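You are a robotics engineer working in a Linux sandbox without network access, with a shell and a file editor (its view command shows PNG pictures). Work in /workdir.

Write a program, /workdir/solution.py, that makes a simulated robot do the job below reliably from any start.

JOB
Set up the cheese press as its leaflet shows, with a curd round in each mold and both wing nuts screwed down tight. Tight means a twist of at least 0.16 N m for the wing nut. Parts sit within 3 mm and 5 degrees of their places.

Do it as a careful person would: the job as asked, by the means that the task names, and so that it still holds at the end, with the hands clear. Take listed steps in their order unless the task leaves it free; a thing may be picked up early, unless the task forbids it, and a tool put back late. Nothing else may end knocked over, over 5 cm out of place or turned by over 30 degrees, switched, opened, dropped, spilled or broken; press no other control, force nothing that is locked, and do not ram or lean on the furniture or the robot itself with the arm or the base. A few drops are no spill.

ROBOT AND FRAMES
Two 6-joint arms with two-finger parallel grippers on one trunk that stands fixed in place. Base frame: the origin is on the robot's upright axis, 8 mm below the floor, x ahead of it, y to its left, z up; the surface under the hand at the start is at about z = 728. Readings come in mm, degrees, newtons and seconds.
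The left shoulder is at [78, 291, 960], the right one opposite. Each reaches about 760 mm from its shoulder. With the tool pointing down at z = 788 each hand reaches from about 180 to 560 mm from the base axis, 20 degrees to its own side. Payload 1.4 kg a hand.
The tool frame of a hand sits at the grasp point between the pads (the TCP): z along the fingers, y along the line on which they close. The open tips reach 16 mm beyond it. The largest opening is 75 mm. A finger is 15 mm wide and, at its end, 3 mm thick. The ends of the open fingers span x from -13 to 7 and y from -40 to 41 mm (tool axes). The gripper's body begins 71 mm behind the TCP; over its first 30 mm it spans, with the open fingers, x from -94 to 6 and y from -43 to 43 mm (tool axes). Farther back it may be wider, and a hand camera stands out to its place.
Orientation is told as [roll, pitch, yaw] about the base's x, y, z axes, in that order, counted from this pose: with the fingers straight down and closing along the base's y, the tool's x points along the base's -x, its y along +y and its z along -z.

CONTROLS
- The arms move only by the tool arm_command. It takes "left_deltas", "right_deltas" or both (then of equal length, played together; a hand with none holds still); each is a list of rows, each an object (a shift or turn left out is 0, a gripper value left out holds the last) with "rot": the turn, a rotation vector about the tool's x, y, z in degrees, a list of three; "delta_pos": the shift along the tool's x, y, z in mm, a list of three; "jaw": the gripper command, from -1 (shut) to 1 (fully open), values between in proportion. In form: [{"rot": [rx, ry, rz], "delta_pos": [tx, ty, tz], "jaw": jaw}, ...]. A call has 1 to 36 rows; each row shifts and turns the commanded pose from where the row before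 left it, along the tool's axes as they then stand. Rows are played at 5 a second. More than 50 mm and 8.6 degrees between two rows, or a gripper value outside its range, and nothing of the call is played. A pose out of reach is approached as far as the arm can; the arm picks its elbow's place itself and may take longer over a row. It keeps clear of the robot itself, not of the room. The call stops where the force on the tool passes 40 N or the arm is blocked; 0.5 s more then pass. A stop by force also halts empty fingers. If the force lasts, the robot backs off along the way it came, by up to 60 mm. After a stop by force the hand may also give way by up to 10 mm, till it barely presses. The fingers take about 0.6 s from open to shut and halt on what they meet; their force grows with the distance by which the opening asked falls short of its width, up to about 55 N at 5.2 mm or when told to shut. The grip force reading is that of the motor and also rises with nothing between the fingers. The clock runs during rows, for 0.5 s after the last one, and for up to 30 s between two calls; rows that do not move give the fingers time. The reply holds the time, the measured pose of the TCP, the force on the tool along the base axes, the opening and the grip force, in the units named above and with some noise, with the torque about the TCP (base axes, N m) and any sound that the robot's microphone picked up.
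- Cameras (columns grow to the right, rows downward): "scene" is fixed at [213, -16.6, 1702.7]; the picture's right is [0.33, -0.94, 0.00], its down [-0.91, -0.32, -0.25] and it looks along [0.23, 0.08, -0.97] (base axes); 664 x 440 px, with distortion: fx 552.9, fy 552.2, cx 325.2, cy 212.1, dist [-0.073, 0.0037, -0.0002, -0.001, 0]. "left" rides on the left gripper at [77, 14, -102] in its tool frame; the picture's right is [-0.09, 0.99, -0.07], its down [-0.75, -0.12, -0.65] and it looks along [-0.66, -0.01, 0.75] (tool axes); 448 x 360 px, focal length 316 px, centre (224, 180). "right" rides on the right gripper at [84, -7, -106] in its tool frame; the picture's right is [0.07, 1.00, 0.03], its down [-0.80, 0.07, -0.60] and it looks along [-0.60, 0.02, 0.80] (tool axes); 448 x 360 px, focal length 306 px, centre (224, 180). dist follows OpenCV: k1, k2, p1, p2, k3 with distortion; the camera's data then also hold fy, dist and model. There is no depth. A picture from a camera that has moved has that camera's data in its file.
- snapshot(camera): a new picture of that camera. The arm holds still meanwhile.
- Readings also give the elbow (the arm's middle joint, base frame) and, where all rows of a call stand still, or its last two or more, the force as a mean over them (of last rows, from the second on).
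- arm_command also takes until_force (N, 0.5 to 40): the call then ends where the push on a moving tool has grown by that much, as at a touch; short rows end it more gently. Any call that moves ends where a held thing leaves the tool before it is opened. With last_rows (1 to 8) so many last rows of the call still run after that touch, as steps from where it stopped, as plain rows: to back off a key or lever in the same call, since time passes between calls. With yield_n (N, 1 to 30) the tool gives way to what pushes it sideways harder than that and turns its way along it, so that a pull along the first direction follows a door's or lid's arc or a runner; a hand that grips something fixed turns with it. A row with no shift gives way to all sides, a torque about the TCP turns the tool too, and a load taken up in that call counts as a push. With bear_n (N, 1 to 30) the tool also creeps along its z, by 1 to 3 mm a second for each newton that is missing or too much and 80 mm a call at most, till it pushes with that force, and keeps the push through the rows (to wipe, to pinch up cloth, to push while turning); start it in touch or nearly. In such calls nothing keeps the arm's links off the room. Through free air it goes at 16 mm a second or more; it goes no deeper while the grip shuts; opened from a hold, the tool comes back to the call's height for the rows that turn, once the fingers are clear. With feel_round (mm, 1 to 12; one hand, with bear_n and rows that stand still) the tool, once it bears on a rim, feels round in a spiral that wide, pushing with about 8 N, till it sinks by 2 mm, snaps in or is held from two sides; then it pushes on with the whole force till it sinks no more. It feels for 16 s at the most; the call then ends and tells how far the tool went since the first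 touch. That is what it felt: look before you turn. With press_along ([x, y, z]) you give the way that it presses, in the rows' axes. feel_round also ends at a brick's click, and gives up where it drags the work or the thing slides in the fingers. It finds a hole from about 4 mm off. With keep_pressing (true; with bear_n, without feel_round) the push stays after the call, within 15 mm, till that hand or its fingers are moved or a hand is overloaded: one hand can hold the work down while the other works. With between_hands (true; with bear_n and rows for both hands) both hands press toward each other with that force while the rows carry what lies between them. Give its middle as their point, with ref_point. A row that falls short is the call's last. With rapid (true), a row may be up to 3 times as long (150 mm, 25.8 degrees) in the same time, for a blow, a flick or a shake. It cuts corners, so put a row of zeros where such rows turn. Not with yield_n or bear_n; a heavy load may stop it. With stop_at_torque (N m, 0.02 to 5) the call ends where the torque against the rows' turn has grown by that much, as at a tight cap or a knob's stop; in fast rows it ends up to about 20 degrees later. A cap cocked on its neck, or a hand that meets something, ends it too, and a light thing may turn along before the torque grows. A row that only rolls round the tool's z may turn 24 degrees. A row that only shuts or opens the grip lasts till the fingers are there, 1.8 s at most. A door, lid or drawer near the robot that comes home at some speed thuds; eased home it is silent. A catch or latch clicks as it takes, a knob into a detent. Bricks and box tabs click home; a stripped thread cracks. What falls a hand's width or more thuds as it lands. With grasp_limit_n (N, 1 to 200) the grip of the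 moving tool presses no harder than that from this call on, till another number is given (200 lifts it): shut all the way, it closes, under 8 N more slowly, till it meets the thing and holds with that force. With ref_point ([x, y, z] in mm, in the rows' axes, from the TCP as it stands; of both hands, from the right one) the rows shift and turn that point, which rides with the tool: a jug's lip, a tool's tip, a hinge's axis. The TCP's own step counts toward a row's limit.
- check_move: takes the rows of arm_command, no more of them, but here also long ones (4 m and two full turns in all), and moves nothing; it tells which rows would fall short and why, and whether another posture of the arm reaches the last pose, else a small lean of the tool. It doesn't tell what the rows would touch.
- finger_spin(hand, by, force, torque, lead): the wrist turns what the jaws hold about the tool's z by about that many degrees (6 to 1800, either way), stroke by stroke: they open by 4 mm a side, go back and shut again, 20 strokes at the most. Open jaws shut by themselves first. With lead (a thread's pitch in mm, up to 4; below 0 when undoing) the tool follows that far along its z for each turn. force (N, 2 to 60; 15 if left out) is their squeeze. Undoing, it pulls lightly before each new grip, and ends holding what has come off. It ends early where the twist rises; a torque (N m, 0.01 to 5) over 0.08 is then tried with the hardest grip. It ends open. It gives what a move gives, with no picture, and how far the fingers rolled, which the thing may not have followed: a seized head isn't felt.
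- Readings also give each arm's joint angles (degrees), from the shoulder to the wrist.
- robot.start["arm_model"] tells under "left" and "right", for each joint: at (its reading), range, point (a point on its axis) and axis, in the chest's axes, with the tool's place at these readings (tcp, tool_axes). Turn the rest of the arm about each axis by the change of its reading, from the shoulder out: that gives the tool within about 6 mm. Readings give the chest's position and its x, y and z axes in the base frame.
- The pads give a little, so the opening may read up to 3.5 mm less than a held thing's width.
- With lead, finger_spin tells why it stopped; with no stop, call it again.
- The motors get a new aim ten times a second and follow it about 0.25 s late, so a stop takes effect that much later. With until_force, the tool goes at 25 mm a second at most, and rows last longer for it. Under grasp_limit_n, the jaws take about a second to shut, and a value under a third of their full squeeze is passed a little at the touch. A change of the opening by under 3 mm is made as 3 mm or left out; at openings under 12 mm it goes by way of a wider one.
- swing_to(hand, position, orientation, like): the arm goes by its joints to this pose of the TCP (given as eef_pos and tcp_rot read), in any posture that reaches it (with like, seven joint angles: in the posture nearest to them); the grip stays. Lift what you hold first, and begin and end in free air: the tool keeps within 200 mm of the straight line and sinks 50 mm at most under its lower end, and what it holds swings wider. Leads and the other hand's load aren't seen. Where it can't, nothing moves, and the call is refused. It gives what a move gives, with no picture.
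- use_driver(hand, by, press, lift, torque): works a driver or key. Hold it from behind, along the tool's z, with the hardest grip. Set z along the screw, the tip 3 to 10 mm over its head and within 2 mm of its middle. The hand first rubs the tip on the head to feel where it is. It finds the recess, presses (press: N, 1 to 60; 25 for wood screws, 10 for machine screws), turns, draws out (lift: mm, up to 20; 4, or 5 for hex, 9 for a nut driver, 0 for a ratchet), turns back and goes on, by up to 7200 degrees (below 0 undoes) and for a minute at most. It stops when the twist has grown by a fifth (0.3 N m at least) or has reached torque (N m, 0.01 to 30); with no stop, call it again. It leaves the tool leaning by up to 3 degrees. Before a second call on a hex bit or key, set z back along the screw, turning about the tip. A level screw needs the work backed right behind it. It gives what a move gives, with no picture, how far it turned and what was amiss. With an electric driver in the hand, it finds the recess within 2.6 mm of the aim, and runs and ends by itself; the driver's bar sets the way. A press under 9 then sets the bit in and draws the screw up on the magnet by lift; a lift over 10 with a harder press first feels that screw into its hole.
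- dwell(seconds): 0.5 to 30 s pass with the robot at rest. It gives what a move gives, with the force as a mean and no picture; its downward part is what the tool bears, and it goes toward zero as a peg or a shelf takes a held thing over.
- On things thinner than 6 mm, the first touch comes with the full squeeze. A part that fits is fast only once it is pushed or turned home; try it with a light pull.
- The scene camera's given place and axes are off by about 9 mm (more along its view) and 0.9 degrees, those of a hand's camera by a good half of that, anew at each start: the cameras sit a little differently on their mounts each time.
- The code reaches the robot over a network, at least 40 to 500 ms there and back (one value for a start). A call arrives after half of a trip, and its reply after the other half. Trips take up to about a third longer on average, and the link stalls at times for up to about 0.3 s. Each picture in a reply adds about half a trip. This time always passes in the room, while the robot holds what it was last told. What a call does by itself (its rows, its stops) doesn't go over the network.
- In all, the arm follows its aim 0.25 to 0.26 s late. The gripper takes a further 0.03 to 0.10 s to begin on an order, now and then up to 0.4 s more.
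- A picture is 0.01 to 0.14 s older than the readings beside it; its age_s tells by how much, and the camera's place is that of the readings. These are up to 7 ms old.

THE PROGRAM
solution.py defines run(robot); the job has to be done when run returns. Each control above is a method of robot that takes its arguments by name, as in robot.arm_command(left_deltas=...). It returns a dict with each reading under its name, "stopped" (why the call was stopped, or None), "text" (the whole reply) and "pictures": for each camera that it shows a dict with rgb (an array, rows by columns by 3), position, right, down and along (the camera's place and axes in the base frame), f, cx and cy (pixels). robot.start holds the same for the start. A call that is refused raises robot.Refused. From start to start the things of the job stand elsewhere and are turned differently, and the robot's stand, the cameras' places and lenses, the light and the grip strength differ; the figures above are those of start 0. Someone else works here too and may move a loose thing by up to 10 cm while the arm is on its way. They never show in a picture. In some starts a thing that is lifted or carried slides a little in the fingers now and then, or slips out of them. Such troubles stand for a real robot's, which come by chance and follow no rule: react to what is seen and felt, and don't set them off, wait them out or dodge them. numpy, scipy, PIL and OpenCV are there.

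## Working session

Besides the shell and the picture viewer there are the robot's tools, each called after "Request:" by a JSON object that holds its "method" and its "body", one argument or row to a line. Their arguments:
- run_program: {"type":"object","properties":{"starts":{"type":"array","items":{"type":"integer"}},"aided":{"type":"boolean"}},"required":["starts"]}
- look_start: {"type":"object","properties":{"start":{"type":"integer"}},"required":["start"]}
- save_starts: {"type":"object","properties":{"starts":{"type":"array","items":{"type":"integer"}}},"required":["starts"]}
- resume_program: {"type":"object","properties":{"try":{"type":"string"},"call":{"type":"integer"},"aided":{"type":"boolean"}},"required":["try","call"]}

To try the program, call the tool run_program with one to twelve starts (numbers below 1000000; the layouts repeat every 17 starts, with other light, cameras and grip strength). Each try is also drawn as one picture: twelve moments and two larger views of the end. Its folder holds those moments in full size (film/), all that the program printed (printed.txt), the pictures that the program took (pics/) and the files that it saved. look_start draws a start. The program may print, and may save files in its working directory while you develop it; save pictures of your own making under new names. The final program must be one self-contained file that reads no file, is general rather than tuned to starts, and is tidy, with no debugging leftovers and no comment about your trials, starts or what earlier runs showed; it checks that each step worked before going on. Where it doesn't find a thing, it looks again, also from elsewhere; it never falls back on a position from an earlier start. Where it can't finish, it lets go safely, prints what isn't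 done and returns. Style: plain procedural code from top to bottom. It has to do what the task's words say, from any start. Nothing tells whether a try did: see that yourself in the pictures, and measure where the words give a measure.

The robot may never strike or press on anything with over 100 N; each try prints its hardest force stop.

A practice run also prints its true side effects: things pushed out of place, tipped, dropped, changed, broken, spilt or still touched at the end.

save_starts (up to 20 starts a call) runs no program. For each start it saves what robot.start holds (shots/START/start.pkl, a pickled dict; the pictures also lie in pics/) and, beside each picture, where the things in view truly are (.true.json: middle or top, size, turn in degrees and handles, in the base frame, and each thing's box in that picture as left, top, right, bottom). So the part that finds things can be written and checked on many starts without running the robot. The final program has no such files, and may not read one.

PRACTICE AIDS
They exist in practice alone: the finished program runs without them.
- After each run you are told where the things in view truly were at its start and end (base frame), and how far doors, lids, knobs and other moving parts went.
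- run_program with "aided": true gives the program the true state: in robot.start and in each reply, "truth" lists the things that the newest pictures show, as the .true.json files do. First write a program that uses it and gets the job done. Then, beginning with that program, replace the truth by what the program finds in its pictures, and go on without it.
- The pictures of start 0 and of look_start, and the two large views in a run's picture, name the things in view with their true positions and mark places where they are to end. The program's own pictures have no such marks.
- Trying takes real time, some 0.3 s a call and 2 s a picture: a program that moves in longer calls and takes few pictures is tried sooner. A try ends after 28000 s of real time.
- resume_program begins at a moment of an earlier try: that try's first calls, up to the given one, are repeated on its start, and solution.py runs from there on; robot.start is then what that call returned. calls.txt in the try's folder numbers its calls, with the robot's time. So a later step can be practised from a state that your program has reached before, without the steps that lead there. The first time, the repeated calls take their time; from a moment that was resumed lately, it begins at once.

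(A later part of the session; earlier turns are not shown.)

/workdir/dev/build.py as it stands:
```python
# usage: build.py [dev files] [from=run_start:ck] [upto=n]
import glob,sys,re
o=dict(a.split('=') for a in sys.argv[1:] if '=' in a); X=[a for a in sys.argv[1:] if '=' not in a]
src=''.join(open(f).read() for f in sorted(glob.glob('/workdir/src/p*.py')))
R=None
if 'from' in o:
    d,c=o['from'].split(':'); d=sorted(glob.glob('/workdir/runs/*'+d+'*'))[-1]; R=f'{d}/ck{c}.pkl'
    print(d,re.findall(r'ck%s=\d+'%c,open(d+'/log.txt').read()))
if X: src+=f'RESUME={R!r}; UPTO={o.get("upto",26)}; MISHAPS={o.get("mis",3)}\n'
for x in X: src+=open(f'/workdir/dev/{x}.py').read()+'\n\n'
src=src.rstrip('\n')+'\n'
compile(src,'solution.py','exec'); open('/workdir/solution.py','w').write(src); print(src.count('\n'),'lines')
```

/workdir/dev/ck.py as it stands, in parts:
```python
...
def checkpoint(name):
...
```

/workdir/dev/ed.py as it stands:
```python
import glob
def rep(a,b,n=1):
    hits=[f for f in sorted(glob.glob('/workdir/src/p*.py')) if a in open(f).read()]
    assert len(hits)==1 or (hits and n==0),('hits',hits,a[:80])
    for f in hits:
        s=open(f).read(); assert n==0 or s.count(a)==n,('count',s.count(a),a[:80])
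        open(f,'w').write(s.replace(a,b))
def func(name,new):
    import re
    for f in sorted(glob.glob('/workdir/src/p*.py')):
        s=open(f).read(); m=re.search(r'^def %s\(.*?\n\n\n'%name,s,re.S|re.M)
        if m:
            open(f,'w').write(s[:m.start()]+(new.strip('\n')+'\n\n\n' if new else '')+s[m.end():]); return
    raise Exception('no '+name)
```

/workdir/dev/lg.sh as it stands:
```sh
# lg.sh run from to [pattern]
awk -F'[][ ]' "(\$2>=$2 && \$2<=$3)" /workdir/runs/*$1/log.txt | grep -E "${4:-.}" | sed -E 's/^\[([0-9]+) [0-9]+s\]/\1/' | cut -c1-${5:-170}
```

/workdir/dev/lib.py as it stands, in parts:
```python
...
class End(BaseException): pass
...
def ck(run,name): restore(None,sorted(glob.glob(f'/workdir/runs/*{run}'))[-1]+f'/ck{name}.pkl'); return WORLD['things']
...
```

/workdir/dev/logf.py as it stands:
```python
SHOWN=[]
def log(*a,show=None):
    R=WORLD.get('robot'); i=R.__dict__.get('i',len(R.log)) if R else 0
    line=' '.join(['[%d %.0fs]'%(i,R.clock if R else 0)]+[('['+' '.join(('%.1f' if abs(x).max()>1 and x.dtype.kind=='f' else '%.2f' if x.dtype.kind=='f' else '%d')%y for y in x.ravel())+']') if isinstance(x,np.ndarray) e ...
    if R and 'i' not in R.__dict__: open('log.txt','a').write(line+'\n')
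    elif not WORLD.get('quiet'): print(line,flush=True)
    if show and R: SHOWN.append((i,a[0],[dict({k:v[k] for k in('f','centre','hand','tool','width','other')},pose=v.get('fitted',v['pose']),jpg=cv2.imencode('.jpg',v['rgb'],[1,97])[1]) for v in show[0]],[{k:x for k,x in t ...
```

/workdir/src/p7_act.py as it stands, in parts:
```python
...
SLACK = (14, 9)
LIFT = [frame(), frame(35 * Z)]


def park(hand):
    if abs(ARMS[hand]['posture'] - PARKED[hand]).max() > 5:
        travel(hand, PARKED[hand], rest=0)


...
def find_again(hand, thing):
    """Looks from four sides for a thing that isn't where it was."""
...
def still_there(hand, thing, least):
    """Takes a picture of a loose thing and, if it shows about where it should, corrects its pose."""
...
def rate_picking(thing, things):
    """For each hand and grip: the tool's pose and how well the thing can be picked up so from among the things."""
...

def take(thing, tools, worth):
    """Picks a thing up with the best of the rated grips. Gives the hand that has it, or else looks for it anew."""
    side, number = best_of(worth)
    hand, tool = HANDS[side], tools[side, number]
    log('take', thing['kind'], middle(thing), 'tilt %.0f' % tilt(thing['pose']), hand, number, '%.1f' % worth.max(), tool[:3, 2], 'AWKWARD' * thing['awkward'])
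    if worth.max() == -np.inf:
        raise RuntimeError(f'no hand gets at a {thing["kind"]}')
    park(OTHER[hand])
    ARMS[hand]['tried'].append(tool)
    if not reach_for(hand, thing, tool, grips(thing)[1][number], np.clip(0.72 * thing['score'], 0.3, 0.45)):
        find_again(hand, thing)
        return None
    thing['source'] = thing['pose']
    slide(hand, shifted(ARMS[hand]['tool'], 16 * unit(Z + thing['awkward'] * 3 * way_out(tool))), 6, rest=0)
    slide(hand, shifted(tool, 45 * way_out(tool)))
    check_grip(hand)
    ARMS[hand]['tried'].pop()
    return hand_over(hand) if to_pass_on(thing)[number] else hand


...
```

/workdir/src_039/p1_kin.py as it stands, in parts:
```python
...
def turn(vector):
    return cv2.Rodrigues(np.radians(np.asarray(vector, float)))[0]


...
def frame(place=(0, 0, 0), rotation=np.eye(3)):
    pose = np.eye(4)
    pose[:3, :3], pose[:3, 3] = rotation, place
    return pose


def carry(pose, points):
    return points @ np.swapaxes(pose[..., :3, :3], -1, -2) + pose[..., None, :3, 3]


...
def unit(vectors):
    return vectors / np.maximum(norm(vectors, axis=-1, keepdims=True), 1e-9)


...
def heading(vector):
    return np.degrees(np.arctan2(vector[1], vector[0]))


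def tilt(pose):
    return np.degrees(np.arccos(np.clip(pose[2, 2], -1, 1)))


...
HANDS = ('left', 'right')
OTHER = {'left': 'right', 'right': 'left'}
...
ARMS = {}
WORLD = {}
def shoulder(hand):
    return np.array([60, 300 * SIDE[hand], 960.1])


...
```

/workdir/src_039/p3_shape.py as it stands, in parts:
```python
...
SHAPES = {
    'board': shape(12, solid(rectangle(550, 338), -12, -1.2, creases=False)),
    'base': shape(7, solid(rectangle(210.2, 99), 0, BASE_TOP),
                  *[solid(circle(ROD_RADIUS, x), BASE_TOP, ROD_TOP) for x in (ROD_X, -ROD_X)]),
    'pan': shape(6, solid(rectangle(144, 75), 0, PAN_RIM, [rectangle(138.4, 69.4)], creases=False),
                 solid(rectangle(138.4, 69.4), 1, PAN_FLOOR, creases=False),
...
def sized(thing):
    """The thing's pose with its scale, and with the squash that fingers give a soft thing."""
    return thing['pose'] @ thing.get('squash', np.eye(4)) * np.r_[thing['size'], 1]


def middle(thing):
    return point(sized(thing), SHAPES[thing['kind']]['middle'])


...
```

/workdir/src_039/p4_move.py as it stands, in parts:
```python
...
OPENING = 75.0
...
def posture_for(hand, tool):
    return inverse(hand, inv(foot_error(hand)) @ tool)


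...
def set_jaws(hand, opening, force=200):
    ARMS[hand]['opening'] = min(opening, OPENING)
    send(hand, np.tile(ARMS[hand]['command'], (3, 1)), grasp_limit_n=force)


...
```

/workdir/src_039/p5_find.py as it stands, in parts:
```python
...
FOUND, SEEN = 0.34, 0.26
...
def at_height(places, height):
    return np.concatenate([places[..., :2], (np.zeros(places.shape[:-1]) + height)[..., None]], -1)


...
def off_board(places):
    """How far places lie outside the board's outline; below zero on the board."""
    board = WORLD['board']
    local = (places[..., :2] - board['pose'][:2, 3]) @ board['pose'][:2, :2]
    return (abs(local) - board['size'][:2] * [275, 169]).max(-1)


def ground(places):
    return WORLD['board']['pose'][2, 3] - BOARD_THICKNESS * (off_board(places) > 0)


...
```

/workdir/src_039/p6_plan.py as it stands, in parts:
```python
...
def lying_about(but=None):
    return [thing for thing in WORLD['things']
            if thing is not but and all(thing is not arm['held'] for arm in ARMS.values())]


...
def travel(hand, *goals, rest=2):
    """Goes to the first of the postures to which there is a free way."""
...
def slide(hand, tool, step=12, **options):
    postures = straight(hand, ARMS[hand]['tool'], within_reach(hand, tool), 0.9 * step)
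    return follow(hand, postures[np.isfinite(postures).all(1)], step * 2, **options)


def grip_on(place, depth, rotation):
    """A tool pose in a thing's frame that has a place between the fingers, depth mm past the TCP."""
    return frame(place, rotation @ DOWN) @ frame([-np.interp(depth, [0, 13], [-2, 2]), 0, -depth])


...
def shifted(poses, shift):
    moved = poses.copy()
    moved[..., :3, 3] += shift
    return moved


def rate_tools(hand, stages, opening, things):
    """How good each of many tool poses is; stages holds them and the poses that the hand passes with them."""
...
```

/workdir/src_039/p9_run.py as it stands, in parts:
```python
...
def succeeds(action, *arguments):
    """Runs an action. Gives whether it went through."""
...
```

```bash
cd /workdir/dev; cat tr.py; python tr.py 029_start128 nut | head -20; grep -hE "take \w+ \[(6[2-9]|7)[0-9]" ../runs/03[3-9]*/log.txt | grep -v "take base" | cut -c1-130 | sed 's/^\[[0-9 s]*\] //' | sort | head -70; grep -n "^FINGER" -A6 ../src/p2_cam.py; grep -n "def at_height" -A3 ../src/*.py
```

```text
# usage: tr.py run [names] : when things truly moved
from lib import *
R=Replay(sys.argv[1]); last={}
for i,(n,k,o) in enumerate(R.log):
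    if n!='snapshot': continue
    for t in o.get('truth') or []:
        kind=NAMES.get(t['name'])
        if kind in sys.argv[2:] and all(norm(np.subtract(t['centre'],c))>1.5 or tl!=t['tilt'] for c,tl in last.setdefault(kind,[])[-(1 if COUNTS[kind]==1 else 99):]):
            last[kind].append((t['centre'],t['tilt'])); print(i+1,kind,*map(int,t['centre']),'yaw',t['yaw'],'tilt',t['tilt'],end=' | ')
print()
4 nut 675 16 733 yaw -76.0 tilt 90 | 4 nut 371 -327 733 yaw 3.0 tilt 90 | 65 nut 674 18 733 yaw -76.0 tilt 90 | 65 nut 374 -327 733 yaw 3.0 tilt 90 | 637 nut 374 -325 778 yaw 9.0 tilt 90 | 640 nut 300 -47 1001 yaw 132.0 tilt 72 | 642 nut 300 -47 1001 yaw 132.0 tilt 71 | 652 nut 301 -49 1003 yaw 132.0 tilt 72 | 656 nut 541 127 773 yaw -16.0 tilt 2 | 664 nut 540 126 735 yaw -16.0 tilt 0 | 674 nut 540 124 782 yaw -16.0 tilt 3 | 677 nut 380 76 933 yaw -45.0 tilt 3 | 681 nut 380 74 909 yaw -45.0 tilt 0 | 705 nut 381 75 908 yaw 125.0 tilt 0 | 750 nut 382 75 906 yaw 128.0 tilt 0 | 762 nut 384 75 905 yaw -55.0 tilt 0 | 823 nut 384 76 903 yaw -55.0 tilt 0 | 855 nut 386 76 902 yaw 63.0 tilt 0 | 865 nut 738 48 720 yaw 91.0 tilt 123 | 
take curd [629.5 61.3 741.0] tilt 89 left 16 -17.1 [0.61 0.23 -0.76] 
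take curd [658.6 -251.8 746.7] tilt 26 right 710 -19.7 [0.54 -0.36 -0.76] AWKWARD
take curd [660.3 -252.5 746.2] tilt 26 right 140 -19.7 [0.51 -0.27 -0.82] AWKWARD
take curd [726.3 67.6 741.3] tilt 88 left 973 -19.9 [0.80 -0.11 -0.59] AWKWARD
take curd [726.7 67.0 741.9] tilt 83 left 39 -20.5 [0.76 -0.22 -0.61] 
take follower [641.8 136.4 743.8] tilt 19 left 6 -8.5 [0.50 -0.18 -0.85] 
take follower [642.3 136.7 743.5] tilt 18 left 6 -8.4 [0.49 -0.25 -0.84] 
take follower [642.5 136.0 743.4] tilt 18 left 6 -8.5 [0.49 -0.24 -0.84] 
take follower [662.7 54.5 736.0] tilt 23 left 4 -10.2 [0.62 -0.48 -0.62] 
take follower [663.2 54.8 735.8] tilt 23 left 4 -10.3 [0.63 -0.46 -0.63] 
take mold [621.7 -80.0 760.8] tilt 1 right 7 -7.2 [0.57 0.30 -0.77] 
take mold [621.9 -56.5 761.1] tilt 19 right 6 -8.8 [0.42 0.41 -0.81] 
take mold [624.7 -95.4 756.8] tilt 0 left 6 -10.6 [0.65 -0.41 -0.64] 
take mold [625.5 -95.6 756.7] tilt 6 right 7 -9.8 [0.50 0.29 -0.82] 
take mold [625.5 -96.6 756.1] tilt 0 right 7 -10.7 [0.59 0.27 -0.77] 
take mold [627.7 179.8 758.5] tilt 2 left 13 -7.8 [0.24 0.21 -0.95] 
take mold [636.5 -343.6 746.0] tilt 4 right 7 -10.4 [0.59 0.03 -0.81] 
take mold [639.9 -126.4 751.4] tilt 4 right 7 -9.4 [0.57 0.21 -0.79] 
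take mold [649.5 118.0 758.6] tilt 1 left 6 -8.9 [0.75 -0.01 -0.66] 
take mold [649.8 -235.9 760.9] tilt 5 right 7 -13.0 [0.59 0.07 -0.81] 
take mold [655.9 306.9 746.1] tilt 1 left 6 -8.9 [0.77 0.01 -0.64] 
take mold [660.3 -260.3 754.5] tilt 4 right 7 -10.0 [0.59 0.02 -0.81] 
take mold [662.9 -226.1 760.7] tilt 1 right 7 -11.5 [0.64 -0.02 -0.77] 
take mold [666.9 -226.5 758.3] tilt 5 right 7 -9.8 [0.58 -0.02 -0.82] 
take mold [668.1 -97.0 746.5] tilt 26 right 4 -13.0 [0.58 0.47 -0.66] 
take mold [668.5 -96.3 746.9] tilt 26 right 4 -13.0 [0.59 0.46 -0.66] 
take mold [673.3 264.8 762.3] tilt 1 left 7 -8.0 [0.63 -0.02 -0.78] 
take mold [673.9 264.1 763.3] tilt 1 left 7 -8.0 [0.64 -0.02 -0.77] 
take mold [685.8 199.1 756.6] tilt 2 left 6 -9.1 [0.72 -0.21 -0.66] 
take mold [685.8 199.7 757.6] tilt 2 left 6 -9.1 [0.73 -0.18 -0.66] 
take mold [694.3 -147.5 739.6] tilt 20 right 4 -14.3 [0.64 0.47 -0.61] 
take mold [708.1 276.0 748.2] tilt 16 left 5 -10.0 [0.67 -0.22 -0.71] 
take mold [744.0 -198.6 731.3] tilt 88 right 932 -29.6 [0.84 0.05 -0.53] AWKWARD
take mold [744.2 -203.1 732.0] tilt 89 right 389 -25.7 [0.76 -0.01 -0.65] AWKWARD
take nut [657.0 11.9 726.1] tilt 98 left 1699 -19.1 [0.35 -0.66 -0.66] AWKWARD
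take nut [657.7 11.7 725.3] tilt 95 left 1674 -33.9 [0.34 -0.69 -0.64] AWKWARD
take nut [657.9 11.9 725.7] tilt 98 left 1699 -29.6 [0.37 -0.64 -0.68] AWKWARD
take nut [661.2 12.5 727.3] tilt 93 left 1722 -13.6 [0.38 -0.65 -0.66] AWKWARD
take nut [662.9 9.3 726.6] tilt 89 right 470 -18.4 [0.69 0.32 -0.65] AWKWARD
take nut [666.1 12.6 727.1] tilt 91 left 0 -inf [0.56 0.39 0.73] AWKWARD
take spring [644.0 160.9 737.4] tilt 1 left 8 -10.7 [0.49 -0.12 -0.86] 
4:FINGER = np.array([[16, 0, 6.5, 0, 2.6], [0, -12, 6, 0.1, 7], [-20, -27, 5.5, 0.3, 16],
5-                   [-40, -51, 5, 0.6, 24], [-52, -85, 5, 0.8, 26], [-62, -92, 5, 1, 28]])
6:FINGER_TIP = np.array([4.5, 1.5, 15.2])
7-SLIDE = np.array(list(itertools.product((-94, 2), (-48, 48), (-62, -86))), float)
8-
9-
10-def finger_sections(width):
11-    """The corners of the fingers' cross-sections: side, section, corner, xyz."""
12-    z, least, most, pad, back = FINGER.T
../src/p5_find.py:12:def at_height(places, height):
../src/p5_find.py-13-    return np.concatenate([places[..., :2], (np.zeros(places.shape[:-1]) + height)[..., None]], -1)
../src/p5_find.py-14-
../src/p5_find.py-15-
```

```bash
cd /workdir/dev; bash lg.sh 029_start128 850 872 2>/dev/null | cut -c1-200 | tail -12
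cat > e14.py <<'E'
from ed import *
rep('''def take(thing, tools, worth):
''','''def rake(thing):
    """Draws a thing toward the nearer shoulder with the tips of the shut fingers, and looks where it has got to."""
    place = at_height(middle(thing), ground(middle(thing)) + 3)
    hand = HANDS[int(place[1] < 0)]
    away = unit((place - shoulder(hand)) * [1, 1, 0])
    options = np.array(list(itertools.product(range(12, 90, 3), range(20, 56, 5), (-90, 0, 90))))
    tools = np.array([grip_on(place + behind * away, 15, turn(Z * heading(away)) @ turn(Y * -pitch) @ turn(Z * roll))
                      for behind, pitch, roll in options])
    worth = sum(rate_tools(hand, [move @ shifted(tools, -pull * away) for move in LIFT], 0, things)
                for pull, things in ((0, lying_about()), (RAKED, lying_about(thing)))) - options[:, :2].sum(1) / 10
    log('rake', thing['kind'], place, hand, options[worth.argmax()], '%.1f' % worth.max())
    if worth.max() == -np.inf:
        raise RuntimeError(f'no hand gets at a {thing["kind"]}')
    park(OTHER[hand])
    tool, before = tools[worth.argmax()], middle(thing)
    travel(hand, posture_for(hand, LIFT[1] @ tool), rest=3)
    if still_there(hand, thing, SEEN):
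        set_jaws(hand, 0, 15)
        for pull, rise in ((0, 0), (RAKED, 0), (RAKED - 8, 35)):
            slide(hand, shifted(tool, middle(thing) - before - pull * away + rise * Z), 5, free=not pull)
        set_jaws(hand, OPENING)
        thing['pose'] = shifted(thing['pose'], -0.8 * RAKED * away)
    find_again(hand, thing)


def take(thing, tools, worth):
''')
rep('''    if worth.max() == -np.inf:
        raise RuntimeError(f'no hand gets at a {thing["kind"]}')
    park(OTHER[hand])
    ARMS[hand]['tried'].append(tool)
''','''    if worth.max() == -np.inf or (thing['awkward'] and at_full_stretch(thing)):
        rake(thing)
        return None
    park(OTHER[hand])
    ARMS[hand]['tried'].append(tool)
''')
rep('''def rake(thing):
''','''def at_full_stretch(thing):
    """Whether a small thing lies on the board where the arms hardly reach."""
    far = min(norm((middle(thing) - shoulder(hand))[:2]) for hand in HANDS)
    return far > 630 and off_board(middle(thing)) < 0 and SHAPES[thing['kind']]['height'] < 30


def rake(thing):
''')
rep('''LIFT = [frame(), frame(35 * Z)]
''','''LIFT = [frame(), frame(35 * Z)]
RAKED = 80
''')
E
python e14.py
cat > t69.py <<'E'
from lib import *
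import lib,warnings,traceback; warnings.simplefilter('ignore')
T=ck('035_start145','15'); nut=[t for t in T if t['kind']=='nut' and 'rides' not in t][0]
print(middle(nut),off_board(middle(nut)),WORLD['board']['pose'])
WORLD['robot']=type('R',(),dict(log=[],clock=0,i=0))()
def stop(*a,**k): raise End()
lib.park=stop
p=nut['pose'].copy()
for d in (-80,-60,-40,-20,0,10,20,30,40):
    nut['pose']=shifted(p,d*X); t=time.time()
    w=rate_picking(nut,lying_about())[1].max(); print(d,round(off_board(middle(nut))),'%.1f'%w,nut['awkward'],at_full_stretch(nut),'%.0fs'%(time.time()-t),end=' ')
    try: rake(nut)
    except End: pass
    except RuntimeError as e: print(e)
E
python t69.py
```

```text
852 ck15=852
852 STEP 16 ('nut', -84.4)
852 direct -inf
852 take nut [663.6 10.7 726.3] tilt 91 right 470 -15.7 [0.69 0.36 -0.62] AWKWARD
855 still nut [1.5 0.4 1.0] [0.50 0.46 0.41 0.42 0.40 0.47 0.39] 88 1.004
857 still nut [-1.6 0.4 0.7] [0.46 0.41 0.44 0.41 0.47 0.40 0.39] 92 1.008
860 at [-1.4 -1.4 0.2]
861 closed nut 0.00 40.97
871 found (array([727.88,  44.11, 713.65]), '88 0.36') (array([792.9 ,  26.72, 713.99]), '81 0.30')
871 direct -inf
871 take nut [727.9 44.1 713.7] tilt 88 left 0 -inf [-0.23 0.66 0.72] AWKWARD
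871 MISHAP no hand gets at a nut
[662.86   9.32 726.56] -8.561068369264774 [[   0.07   -1.      0.    485.98]
 [   1.      0.07    0.   -114.32]
 [  -0.      0.      1.    718.07]
 [   0.      0.      0.      1.  ]]
-80 -88 -7.9 0 False 0s -60 -68 -10.1 0 False 0s -40 -48 -17.8 0 True 0s -20 -29 -20.3 0 True 0s 0 -9 -15.4 1 True 0s 10 1 -13.6 1 False 0s no hand gets at a nut
20 11 -45.2 1 False 0s no hand gets at a nut
30 21 -inf 1 False 0s no hand gets at a nut
40 31 -inf 1 False 0s no hand gets at a nut
```

```bash
cd /workdir/dev; cat > e15.py <<'E'
from ed import *
func('at_full_stretch','''
def at_full_stretch(thing):
    """Whether a small thing lies where the arms hardly reach, and raking has not yet proved vain."""
    far = min(norm((middle(thing) - shoulder(hand))[:2]) for hand in HANDS)
    return far > 630 and SHAPES[thing['kind']]['height'] < 30 and thing.get('raked', 0) < 3
''')
func('rake','''
def rake(thing):
    """Draws a thing toward the nearer shoulder with the tips of the shut fingers. Gives whether there was a way to."""
    before = middle(thing)
    hand = HANDS[int(before[1] < 0)]
    away = unit((before - shoulder(hand)) * [1, 1, 0])
    place = at_height(before, ground(before - 6 * away) + 2)
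    options = np.array(list(itertools.product(range(12, 90, 3), range(20, 56, 5), (-90, 0, 90))))
    tools = np.array([grip_on(place + behind * away, 15, turn(Z * heading(away)) @ turn(Y * -pitch) @ turn(Z * roll))
                      for behind, pitch, roll in options])
    worth = sum(rate_tools(hand, [move @ shifted(tools, -pull * away) for move in LIFT], 0, things)
                for pull, things in ((0, lying_about()), (RAKED, lying_about(thing)))) - options[:, :2].sum(1) / 10
    log('rake', thing['kind'], place, hand, options[worth.argmax()], '%.1f' % worth.max())
    if worth.max() == -np.inf:
        return False
    tool, thing['raked'] = tools[worth.argmax()], thing.get('raked', 0) + 1
    park(OTHER[hand])
    set_jaws(hand, 0, 15)
    travel(hand, posture_for(hand, LIFT[1] @ tool), rest=3)
    set_jaws(hand, 40)
    if still_there(hand, thing, SEEN):
        set_jaws(hand, 0, 15)
        for pull, rise in ((0, 0), (RAKED, 0), (RAKED - 8, 35)):
            slide(hand, shifted(tool, middle(thing) - before - pull * away + rise * Z), 5, free=False)
            log('raking', (ARMS[hand]['tool'] - tool)[:3, 3], ARMS[hand]['force'])
        thing['pose'] = shifted(thing['pose'], -0.8 * RAKED * away)
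    ARMS[hand]['opening'] = OPENING
    find_again(hand, thing)
    return True
''')
rep('''    if worth.max() == -np.inf or (thing['awkward'] and at_full_stretch(thing)):
        rake(thing)
        return None
''','''    if (worth.max() == -np.inf or at_full_stretch(thing)) and rake(thing):
        return None
    if worth.max() == -np.inf:
        raise RuntimeError(f'no hand gets at a {thing["kind"]}')
''')
E
python e15.py; cat logf.py; cat > t69.py <<'E'
from lib import *
import lib,warnings,traceback; warnings.simplefilter('ignore')
T=ck('035_start145','15'); nut=[t for t in T if t['kind']=='nut' and 'rides' not in t][0]
def stop(*a,**k): raise End()
lib.park=stop; lib.log=lambda *a,**k:print(*a)
p=nut['pose'].copy()
for d in (-40,-20,0,5,10,15,20,30,40):
    nut['pose']=shifted(p,d*X); t=time.time()
    print(d,round(off_board(middle(nut))),at_full_stretch(nut),end=' '); nut['raked']=0
    try: rake(nut)
    except End: pass
E
python t69.py
```

```text
SHOWN=[]
def log(*a,show=None):
    R=WORLD.get('robot'); i=R.__dict__.get('i',len(R.log)) if R else 0
    line=' '.join(['[%d %.0fs]'%(i,R.clock if R else 0)]+[('['+' '.join(('%.1f' if abs(x).max()>1 and x.dtype.kind=='f' else '%.2f' if x.dtype.kind=='f' else '%d')%y for y in x.ravel())+']') if isinstance(x,np.ndarray) else '%.2f'%x if isinstance(x,float) else str(x) for x in a])
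    if R and 'i' not in R.__dict__: open('log.txt','a').write(line+'\n')
    elif not WORLD.get('quiet'): print(line,flush=True)
    if show and R: SHOWN.append((i,a[0],[dict({k:v[k] for k in('f','centre','hand','tool','width','other')},pose=v.get('fitted',v['pose']),jpg=cv2.imencode('.jpg',v['rgb'],[1,97])[1]) for v in show[0]],[{k:x for k,x in t.items() if k not in('views','rides')} for t in show[1]]))
-40 -48 True rake nut [622.86   9.32 720.07] left [ 36  35 -90] -17.6
-20 -29 True rake nut [642.86   9.32 720.07] left [66 50 90] -25.7
0 -9 True rake nut [662.86   9.32 720.07] left [45 50 90] -57.2
5 -4 True rake nut [667.86   9.32 720.07] left [45 50 90] -59.1
10 1 True rake nut [672.86   9.32 720.07] left [ 12  40 -90] -77.5
15 6 True rake nut [677.86   9.32 708.07] left [ 12  20 -90] -inf
20 11 True rake nut [682.86   9.32 708.07] left [ 12  20 -90] -inf
30 21 True rake nut [692.86   9.32 708.07] left [ 12  20 -90] -inf
40 31 True rake nut [702.86   9.32 708.07] left [ 12  20 -90] -inf
```

```bash
cd /workdir/dev; cat > e16.py <<'E'
from ed import *
func('rake','''
def rake(thing):
    """Draws a thing toward the nearer shoulder under the shut fingers. Gives whether there was a way to."""
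    before = middle(thing)
    hand = HANDS[int(before[1] < 0)]
    away = unit((before - shoulder(hand)) * [1, 1, 0])
    place = at_height(before, ground(before - 6 * away) + 3)
    past = away * ((carry(sized(thing), SHAPES[thing['kind']]['skin']) - place) @ (away + Z) + 4).max()
    options = np.array(list(itertools.product((0.4, 0.6, 0.8, 1), range(20, 58, 3), (-90, 0, 90))))
    tools = np.array([grip_on(place + share * past, 15, turn(Z * heading(away)) @ turn(Y * -pitch) @ turn(Z * roll))
                      for share, pitch, roll in options])
    stages = [move @ shifted(tools, -pull * away) for move in LIFT for pull in (0, RAKED)]
    worth = rate_tools(hand, stages, 0, lying_about(thing)) + options @ [10, -0.1, 0]
    log('rake', thing['kind'], place, hand, options[worth.argmax()], '%.1f' % worth.max(), norm(past))
    if worth.max() == -np.inf:
        return False
    tool, thing['raked'] = tools[worth.argmax()], thing.get('raked', 0) + 1
    park(OTHER[hand])
    ARMS[hand]['opening'] = 45
    travel(hand, posture_for(hand, LIFT[1] @ tool), rest=3)
    if still_there(hand, thing, SEEN):
        set_jaws(hand, 0, 15)
        for pull, rise in ((0, -2), (RAKED, -2), (RAKED - 8, 35)):
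            slide(hand, shifted(tool, middle(thing) - before - pull * away + rise * Z), 5, free=False)
            log('raking', (ARMS[hand]['tool'] - tool)[:3, 3], ARMS[hand]['force'])
        thing['pose'] = shifted(thing['pose'], -0.8 * RAKED * away)
    ARMS[hand]['opening'] = OPENING
    find_again(hand, thing)
    return True
''')
E
python e16.py; python t69.py; grep -n "^SEEN\|SEEN, \|FOUND =" ../src/*.py | head -3
```

```text
-40 -48 True rake nut [622.86   9.32 721.07] left [ 1. 35. 90.] 3.6 26.37347779014981
-20 -29 True rake nut [642.86   9.32 721.07] left [ 1. 41. 90.] 2.9 26.422879265599246
0 -9 True rake nut [662.86   9.32 721.07] left [ 1. 47. 90.] 2.0 26.467748818949513
5 -4 True rake nut [667.86   9.32 721.07] left [ 1. 47. 90.] 1.8 26.478315243838487
10 1 True rake nut [672.86   9.32 721.07] left [ 1. 50. 90.] 1.6 26.488635358960703
15 6 True rake nut [677.86   9.32 709.07] left [  0.4  20.  -90. ] -inf 38.49871582436106
20 11 True rake nut [682.86   9.32 709.07] left [  0.4  20.  -90. ] -inf 38.50856309573407
30 21 True rake nut [692.86   9.32 709.07] left [  0.4  20.  -90. ] -inf 38.52758289814688
40 31 True rake nut [702.86   9.32 709.07] left [  0.4  20.  -90. ] -inf 38.54574257832579
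```

```bash
cd /workdir/dev; cat > x8.py <<'E'
def work():
    nut=max([t for t in WORLD['things'] if t['kind']=='nut'],key=lambda t:middle(t)[0])
    mold=min([t for t in WORLD['things'] if t['kind']=='mold'],key=lambda t:norm(middle(t)-middle(nut)))
    checkpoint(0)
    succeeds(move_aside,mold,dict(WORLD['things'][0],pose=frame([560,80,middle(nut)[2]-8],turn(Z*-25))))
    checkpoint(1)
    succeeds(move_aside,nut,WORLD['things'][0])
    print('nut',middle(nut),tilt(nut['pose']),nut.get('raked'))
def undone(): return []
E
python build.py logf ck x6 x8 rec
```

```text
2458 lines
```

Request:
{"method": "run_program", "body": {
  "starts": [179,128,145,111],
  "aided": true
}}

```text
start 179: the program ran to its end; ended at 226 s after 104 calls; force stops 0; side effects: none; picture: runs/042_start179/film.png
truly, at the start (base frame, mm): press base middle [648.0, -155.0, 812.0], turned 9.0 degrees; drip pan middle [453.0, -111.0, 735.0], turned 86.0 degrees; pressure bar middle [361.0, -85.0, 733.0], turned 74.0 degrees; curd round middle [560.0, -325.0, 743.0], turned -79.0 degrees; cheese mold middle [614.0, 108.0, 754.0], turned -143.0 degrees; wooden follower middle [321.0, 148.0, 740.0], turned -86.0 degrees; blue spring middle [503.0, 101.0, 737.0], turned -110.0 degrees; thick washer middle [402.0, 79.0, 729.0], turned 26.0 degrees; curd round middle [405.0, 146.0, 743.0], turned 33.0 degrees; cheese mold middle [649.0, -337.0, 754.0], turned 101.0 degrees; wooden follower middle [420.0, -236.0, 745.0], turned -38.0 degrees; blue spring middle [338.0, -256.0, 737.0], turned 98.0 degrees; thick washer middle [375.0, -295.0, 729.0], turned 71.0 degrees; wing nut middle [371.0, -327.0, 733.0], turned 3.0 degrees; folded red t-shirt middle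 [458.0, 297.0, 744.0], turned -92.0 degrees; folded yellow t-shirt middle [456.0, 300.0, 722.0], turned -95.0 degrees
truly, at the end (base frame, mm): press base middle [648.0, -155.0, 812.0], turned 9.0 degrees; drip pan middle [453.0, -111.0, 735.0], turned 86.0 degrees; pressure bar middle [361.0, -85.0, 733.0], turned 74.0 degrees; curd round middle [560.0, -325.0, 743.0], turned -79.0 degrees; cheese mold middle [602.0, 96.0, 754.0], turned -152.0 degrees; wooden follower middle [321.0, 148.0, 740.0], turned -86.0 degrees; blue spring middle [503.0, 101.0, 737.0], turned -110.0 degrees; thick washer middle [402.0, 79.0, 729.0], turned 26.0 degrees; curd round middle [405.0, 146.0, 743.0], turned 33.0 degrees; cheese mold middle [649.0, -337.0, 754.0], turned 101.0 degrees; wooden follower middle [420.0, -236.0, 745.0], turned -38.0 degrees; blue spring middle [338.0, -256.0, 737.0], turned 98.0 degrees; thick washer middle [375.0, -295.0, 729.0], turned 71.0 degrees; wing nut middle [614.0, 49.0, 733.0], turned -72.0 degrees; wing nut middle [374.0, -327.0, 733.0], turned 3.0 degrees; napkin middle [384.0, -485.0, 731.0], its own corners [[470.0, -423.0, 747.0], [304.0, -417.0, 717.0], [316.0, -548.0, 717.0], [468.0, -557.0, 717.0]], 26% lying open
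   [82 159s] arm_command right joints allow a turn about the tool's z of: [140.0, -100.0] | stopped in row 6 (right hand): the held thing left the tool; the commanded pose is now the measured one
Mishap at step 0: the mold slipped out of the fingers.
Mishap at step 0: no free way for the left arm.
nut [602.61  42.78 727.06] 90.62202354423653 2
The press is set up and both wing nuts are tight.
real 374 s, robot 197 s

start 128: the program ran to its end; ended at 295 s after 151 calls; force stops 0; side effects: none; picture: runs/042_start128/film.png
truly, at the start (base frame, mm): press base middle [648.0, -155.0, 812.0], turned 9.0 degrees; drip pan middle [453.0, -111.0, 735.0], turned 86.0 degrees; pressure bar middle [361.0, -85.0, 733.0], turned 74.0 degrees; curd round middle [560.0, -325.0, 743.0], turned -79.0 degrees; cheese mold middle [614.0, 108.0, 754.0], turned -143.0 degrees; wooden follower middle [321.0, 148.0, 740.0], turned -86.0 degrees; blue spring middle [503.0, 101.0, 737.0], turned -110.0 degrees; thick washer middle [402.0, 79.0, 729.0], turned 26.0 degrees; curd round middle [405.0, 146.0, 743.0], turned 33.0 degrees; cheese mold middle [649.0, -337.0, 754.0], turned 101.0 degrees; wooden follower middle [420.0, -236.0, 745.0], turned -38.0 degrees; blue spring middle [338.0, -256.0, 737.0], turned 98.0 degrees; thick washer middle [375.0, -295.0, 729.0], turned 71.0 degrees; wing nut middle [675.0, 16.0, 733.0], turned -76.0 degrees; wing nut middle [371.0, -327.0, 733.0], turned 3.0 degrees; folded red t-shirt middle [458.0, 297.0, 744.0], turned -92.0 degrees
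truly, at the end (base frame, mm): press base middle [648.0, -155.0, 812.0], turned 9.0 degrees; drip pan middle [453.0, -111.0, 735.0], turned 86.0 degrees; pressure bar middle [361.0, -85.0, 733.0], turned 74.0 degrees; curd round middle [560.0, -325.0, 743.0], turned -79.0 degrees; cheese mold middle [464.0, -307.0, 754.0], turned 147.0 degrees; wooden follower middle [321.0, 148.0, 740.0], turned -86.0 degrees; blue spring middle [503.0, 101.0, 737.0], turned -110.0 degrees; curd round middle [405.0, 146.0, 743.0], turned 33.0 degrees; cheese mold middle [649.0, -337.0, 754.0], turned 101.0 degrees; wooden follower middle [420.0, -236.0, 745.0], turned -38.0 degrees; blue spring middle [338.0, -256.0, 737.0], turned 98.0 degrees; thick washer middle [374.0, -295.0, 729.0], turned 71.0 degrees; wing nut middle [374.0, -327.0, 733.0], turned 3.0 degrees; door lever middle [20.0, 523.0, 1013.0], turned to -0.0 degrees (shut 0.0, open 40.0); napkin middle [384.0, -485.0, 731.0], its own corners [[470.0, -423.0, 747.0], [304.0, -417.0, 717.0], [316.0, -548.0, 717.0], [468.0, -557.0, 717.0]], 26% lying open; bread basket middle [384.0, -485.0, 730.0], turned -94.0 degrees
truly, parts that move: door lever turns from 0 (shut) to 40 (open) degrees: -0 at the start, -0 to -0 on the way, -0 at the end
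nut [359.65  45.7  731.13] 0.05446479261058752 1
The press is set up and both wing nuts are tight.
real 473 s, robot 290 s

start 145: the program ran to its end; ended at 273 s after 137 calls; force stops 0; side effects: none; picture: runs/042_start145/film.png
truly, at the start (base frame, mm): press base middle [648.0, -155.0, 812.0], turned 9.0 degrees; drip pan middle [453.0, -111.0, 735.0], turned 86.0 degrees; pressure bar middle [361.0, -85.0, 733.0], turned 74.0 degrees; curd round middle [560.0, -325.0, 743.0], turned -79.0 degrees; cheese mold middle [614.0, 109.0, 754.0], turned -143.0 degrees; wooden follower middle [321.0, 148.0, 740.0], turned -86.0 degrees; blue spring middle [503.0, 101.0, 737.0], turned -110.0 degrees; thick washer middle [402.0, 79.0, 729.0], turned 26.0 degrees; curd round middle [404.0, 147.0, 743.0], turned 33.0 degrees; cheese mold middle [649.0, -336.0, 754.0], turned 101.0 degrees; wooden follower middle [420.0, -236.0, 745.0], turned -38.0 degrees; blue spring middle [338.0, -256.0, 737.0], turned 98.0 degrees; thick washer middle [375.0, -295.0, 729.0], turned 71.0 degrees; wing nut middle [675.0, 16.0, 733.0], turned -76.0 degrees; wing nut middle [371.0, -327.0, 733.0], turned 3.0 degrees; folded red t-shirt middle [458.0, 297.0, 744.0], turned -92.0 degrees
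truly, at the end (base frame, mm): press base middle [648.0, -155.0, 812.0], turned 9.0 degrees; drip pan middle [453.0, -111.0, 735.0], turned 86.0 degrees; pressure bar middle [361.0, -85.0, 733.0], turned 74.0 degrees; curd round middle [560.0, -325.0, 743.0], turned -79.0 degrees; cheese mold middle [469.0, -307.0, 754.0], turned 173.0 degrees; wooden follower middle [321.0, 148.0, 740.0], turned -86.0 degrees; blue spring middle [503.0, 101.0, 737.0], turned -110.0 degrees; thick washer middle [402.0, 79.0, 729.0], turned 26.0 degrees; curd round middle [405.0, 147.0, 743.0], turned 33.0 degrees; cheese mold middle [649.0, -336.0, 754.0], turned 101.0 degrees; wooden follower middle [420.0, -236.0, 745.0], turned -38.0 degrees; blue spring middle [338.0, -256.0, 737.0], turned 98.0 degrees; thick washer middle [375.0, -295.0, 729.0], turned 71.0 degrees; wing nut middle [370.0, -213.0, 735.0], turned -104.0 degrees; wing nut middle [374.0, -327.0, 733.0], turned 3.0 degrees; door lever middle [20.0, 523.0, 1013.0], turned to -0.0 degrees (shut 0.0, open 40.0)
truly, parts that move: door lever turns from 0 (shut) to 40 (open) degrees: -0 at the start, -0 to -0 on the way, -0 at the end
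nut [ 357.68 -216.96  728.76] 0.18133537678443884 1
The press is set up and both wing nuts are tight.
real 471 s, robot 299 s

start 111: the program ran to its end; ended at 282 s after 137 calls; force stops 0; side effects: none; picture: runs/042_start111/film.png
truly, at the start (base frame, mm): press base middle [648.0, -155.0, 812.0], turned 9.0 degrees; drip pan middle [453.0, -111.0, 735.0], turned 86.0 degrees; pressure bar middle [361.0, -85.0, 733.0], turned 74.0 degrees; curd round middle [560.0, -325.0, 743.0], turned -79.0 degrees; cheese mold middle [614.0, 108.0, 754.0], turned -143.0 degrees; wooden follower middle [321.0, 148.0, 740.0], turned -86.0 degrees; blue spring middle [503.0, 101.0, 737.0], turned -110.0 degrees; thick washer middle [402.0, 79.0, 729.0], turned 26.0 degrees; curd round middle [405.0, 146.0, 743.0], turned 33.0 degrees; cheese mold middle [649.0, -337.0, 754.0], turned 101.0 degrees; wooden follower middle [420.0, -236.0, 745.0], turned -38.0 degrees; blue spring middle [338.0, -256.0, 737.0], turned 98.0 degrees; thick washer middle [375.0, -295.0, 729.0], turned 71.0 degrees; wing nut middle [675.0, 16.0, 733.0], turned -76.0 degrees; wing nut middle [371.0, -327.0, 733.0], turned 3.0 degrees; folded red t-shirt middle [458.0, 297.0, 744.0], turned -92.0 degrees
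truly, at the end (base frame, mm): press base middle [648.0, -155.0, 812.0], turned 9.0 degrees; drip pan middle [453.0, -111.0, 735.0], turned 86.0 degrees; pressure bar middle [361.0, -85.0, 733.0], turned 74.0 degrees; curd round middle [560.0, -325.0, 743.0], turned -79.0 degrees; cheese mold middle [470.0, -308.0, 754.0], turned -176.0 degrees; wooden follower middle [321.0, 148.0, 740.0], turned -86.0 degrees; blue spring middle [503.0, 101.0, 737.0], turned -110.0 degrees; thick washer middle [402.0, 79.0, 729.0], turned 26.0 degrees; curd round middle [405.0, 146.0, 743.0], turned 33.0 degrees; cheese mold middle [649.0, -337.0, 754.0], turned 101.0 degrees; wooden follower middle [420.0, -236.0, 745.0], turned -38.0 degrees; blue spring middle [338.0, -256.0, 737.0], turned 98.0 degrees; thick washer middle [375.0, -295.0, 729.0], turned 71.0 degrees; wing nut middle [369.0, 51.0, 735.0], turned 149.0 degrees; wing nut middle [374.0, -327.0, 733.0], turned 3.0 degrees; door lever middle [20.0, 523.0, 1013.0], turned to -0.0 degrees (shut 0.0, open 40.0)
truly, parts that move: door lever turns from 0 (shut) to 40 (open) degrees: -0 at the start, -0 to -0 on the way, -0 at the end
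nut [358.3   46.42 730.8 ] 0.03806609225718924 1
The press is set up and both wing nuts are tight.
real 454 s, robot 285 s
```

```bash
cd /workdir/dev; for s in 179 128; do echo == $s; bash lg.sh 042_start$s 50 160 | cut -c1-150 | grep -v "^[0-9]* \(down\|grip\|at\)"; done; grep -h "rak\|found" ../runs/042_start145/log.txt ../runs/042_start111/log.txt | cut -c1-130
```

```text
== 179
54 stock 1.024 bas62 pan56 bar73 cur69 cur67 mol58 mol57 fol68 fol59 spr61 spr60 was70 was64 nut46 nut45
54 ck0=54
54 take mold [601.7 103.2 747.8] tilt 0 right 6 -8.4 [0.65 0.42 -0.64] 
57 still mold [1.8 -0.1 0.6] [0.52 0.64 0.60 0.57 0.52 0.66 0.61] 93 0.998
59 still mold [-2.1 0.6 0.3] [0.64 0.60 0.59 0.55 0.65 0.62 0.62] 93 0.996
72 found (array([604.04, 103.52, 749.55]), '0 0.57') (array([610.14, 131.69, 747.92]), '88 0.26')
72 take mold [604.0 103.5 749.5] tilt 0 right 5 -9.4 [0.40 0.77 -0.50] 
74 still mold [-2.7 -2.2 -1.2] [0.56 0.53 0.53 0.52 0.65] 85 0.998
76 still mold [-0.3 2.1 -2.3] [0.55 0.51 0.60 0.58 0.74 0.73] 54 0.997
80 closed mold 56.70 57.01
82 MISHAP the mold slipped out of the fingers
82 ck1=82
82 take nut [661.5 10.3 728.6] tilt 91 right 432 -17.3 [0.76 0.22 -0.61] AWKWARD
82 rake nut [661.5 10.3 723.3] left [0.6 38.0 -90.0] -6.1 26.45
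85 still nut [5.4 2.9 -0.4] [0.74] 61 1.005
87 raking [11.6 1.8 4.7] [2.5 -1.4 1.5]
88 raking [-58.8 37.9 13.6] [6.0 -3.5 -1.3]
89 raking [-58.0 37.4 40.3] [0.0 0.9 -3.0]
97 found (array([602.61,  42.78, 727.06]), '91 0.44') (array([597.81,  57.88, 728.08]), '124 0.23')
97 take nut [602.6 42.8 727.1] tilt 91 left 0 -inf [0.54 0.41 0.74] AWKWARD
97 rake nut [602.6 42.8 723.3] left [1.0 29.0 -90.0] -11.8 25.07
97 MISHAP no free way for the left arm
== 128
54 stock 1.021 bas62 pan51 bar73 cur67 cur65 mol57 mol57 fol71 fol58 spr61 spr59 was70 was65 nut46 nut45
54 ck0=54
54 take mold [603.9 104.9 748.6] tilt 4 right 5 -9.3 [0.72 0.43 -0.55] 
57 still mold [-2.9 -2.0 0.7] [0.52 0.57 0.65 0.63 0.62 0.54 0.56] 93 1.000
59 still mold [2.0 2.6 0.8] [0.56 0.64 0.64 0.61 0.54 0.56 0.63] 54 0.997
72 found (array([605.5 , 106.32, 749.53]), '0 0.63') (array([679.7 ,   7.23, 748.73]), '28 0.38')
72 take mold [605.5 106.3 749.5] tilt 0 right 5 -9.8 [0.29 0.82 -0.50] 
74 still mold [-3.8 -2.3 -0.0] [0.62 0.65 0.62 0.62 0.74] 89 1.002
76 still mold [0.6 2.0 0.6] [0.61 0.66 0.63 0.62 0.74 0.73] 54 1.004
80 closed mold 55.90 56.86
83 spots mold right -2 [456.0 -312.0] tipped 0
94 moved mold [-2.2 1.2 -0.3] [-0.3 1.2 0.0] [0.77 0.00] [82 0]
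94 ck1=94
94 take nut [663.0 11.0 729.5] tilt 90 left 469 -22.2 [0.74 0.02 -0.67] AWKWARD
94 rake nut [663.0 11.0 724.1] left [1.0 47.0 -90.0] 2.1 26.30
97 still nut [1.8 2.8 1.2] [0.53 0.46 0.44 0.38 0.40 0.44 0.44] 56 0.998
99 raking [5.1 -2.8 4.1] [-7.6 4.4 2.9]
100 raking [-62.1 35.2 9.3] [3.0 -1.2 -2.5]
101 raking [-64.7 36.9 30.6] [-0.3 0.6 -2.3]
109 found (array([599.04,  44.51, 728.36]), '86 0.47') (array([679.38, 143.7 , 728.33]), '126 0.24')
109 take nut [599.0 44.5 728.4] tilt 86 left 69 -8.5 [0.30 -0.53 -0.79] 
111 still nut [0.02 -0.47 0.15] [0.48 0.44 0.51 0.46 0.55] 88 0.997
113 still nut [-1.7 1.2 0.0] [0.46 0.45 0.48 0.46 0.56 0.48] 83 1.001
115 closed nut 12.90 12.76
122 still nut [0.52 -0.70 0.14] [0.51 0.61] 50 0.999
124 still nut [-0.84 0.27 0.46] [0.51 0.63 0.67] 47 1.001
127 closed nut 40.10 40.84
133 spots nut right -4 [360.0 48.0] tipped 0
144 moved nut [-0.3 -2.3 0.1] [0.01 -0.05 -0.32] [0.50 0.00] [92 0]
[77 152s] rake nut [662.9 9.0 721.8] left [1.0 47.0 -90.0] 2.0 26.73
[82 170s] raking [1.3 -1.8 4.2] [-6.2 2.6 2.5]
[83 176s] raking [-63.6 34.1 8.9] [5.3 -2.3 -1.9]
[84 178s] raking [-61.9 33.8 35.8] [-0.1 0.8 -2.1]
[92 194s] found (array([601.76,  25.17, 726.74]), '87 0.51') (array([680.81,  70.44, 711.79]), '131 0.20')
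[77 153s] rake nut [661.5 10.0 723.9] left [1.0 44.0 -90.0] 2.2 26.38
[82 172s] raking [3.1 -3.1 0.1] [-9.9 4.6 3.3]
[83 179s] raking [-63.5 34.6 5.1] [5.8 -1.5 -1.1]
[84 181s] raking [-61.7 33.7 33.3] [-0.8 -0.1 -1.7]
[92 197s] found (array([599.95,  28.74, 727.7 ]), '90 0.45') (array([664.41, -81.68, 727.77]), '120 0.23')
```

```bash
cd /workdir/dev; cat > e17.py <<'E'
from ed import *
func('at_full_stretch','''
def better_raked(thing, worth):
    """Whether a thing is small, and so far off that its best grip, of that worth, is not to be trusted."""
    far, size = min(norm((middle(thing) - shoulder(hand))[:2]) for hand in HANDS), SHAPES[thing['kind']]['reach']
    return thing.get('raked', 0) < 3 and (far > 450 and size < 50 if worth == -np.inf else far > 630 and size < 28)
''')
rep('''    if (worth.max() == -np.inf or at_full_stretch(thing)) and rake(thing):
''','''    if better_raked(thing, worth.max()) and rake(thing):
''')
E
python e17.py; python - <<'E'
from lib import *
print({k:round(v['reach'],1) for k,v in SHAPES.items()})
E
python build.py logf ck x6 rec; cp -r ../src ../src_043
```

```text
{'board': np.float64(323.5), 'base': np.float64(145.9), 'pan': np.float64(97.5), 'bar': np.float64(104.6), 'curd': np.float64(30.8), 'mold': np.float64(43.2), 'follower': np.float64(33.9), 'spring': np.float64(17.7), 'washer': np.float64(15.8), 'nut': np.float64(23.5)}
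2447 lines
```

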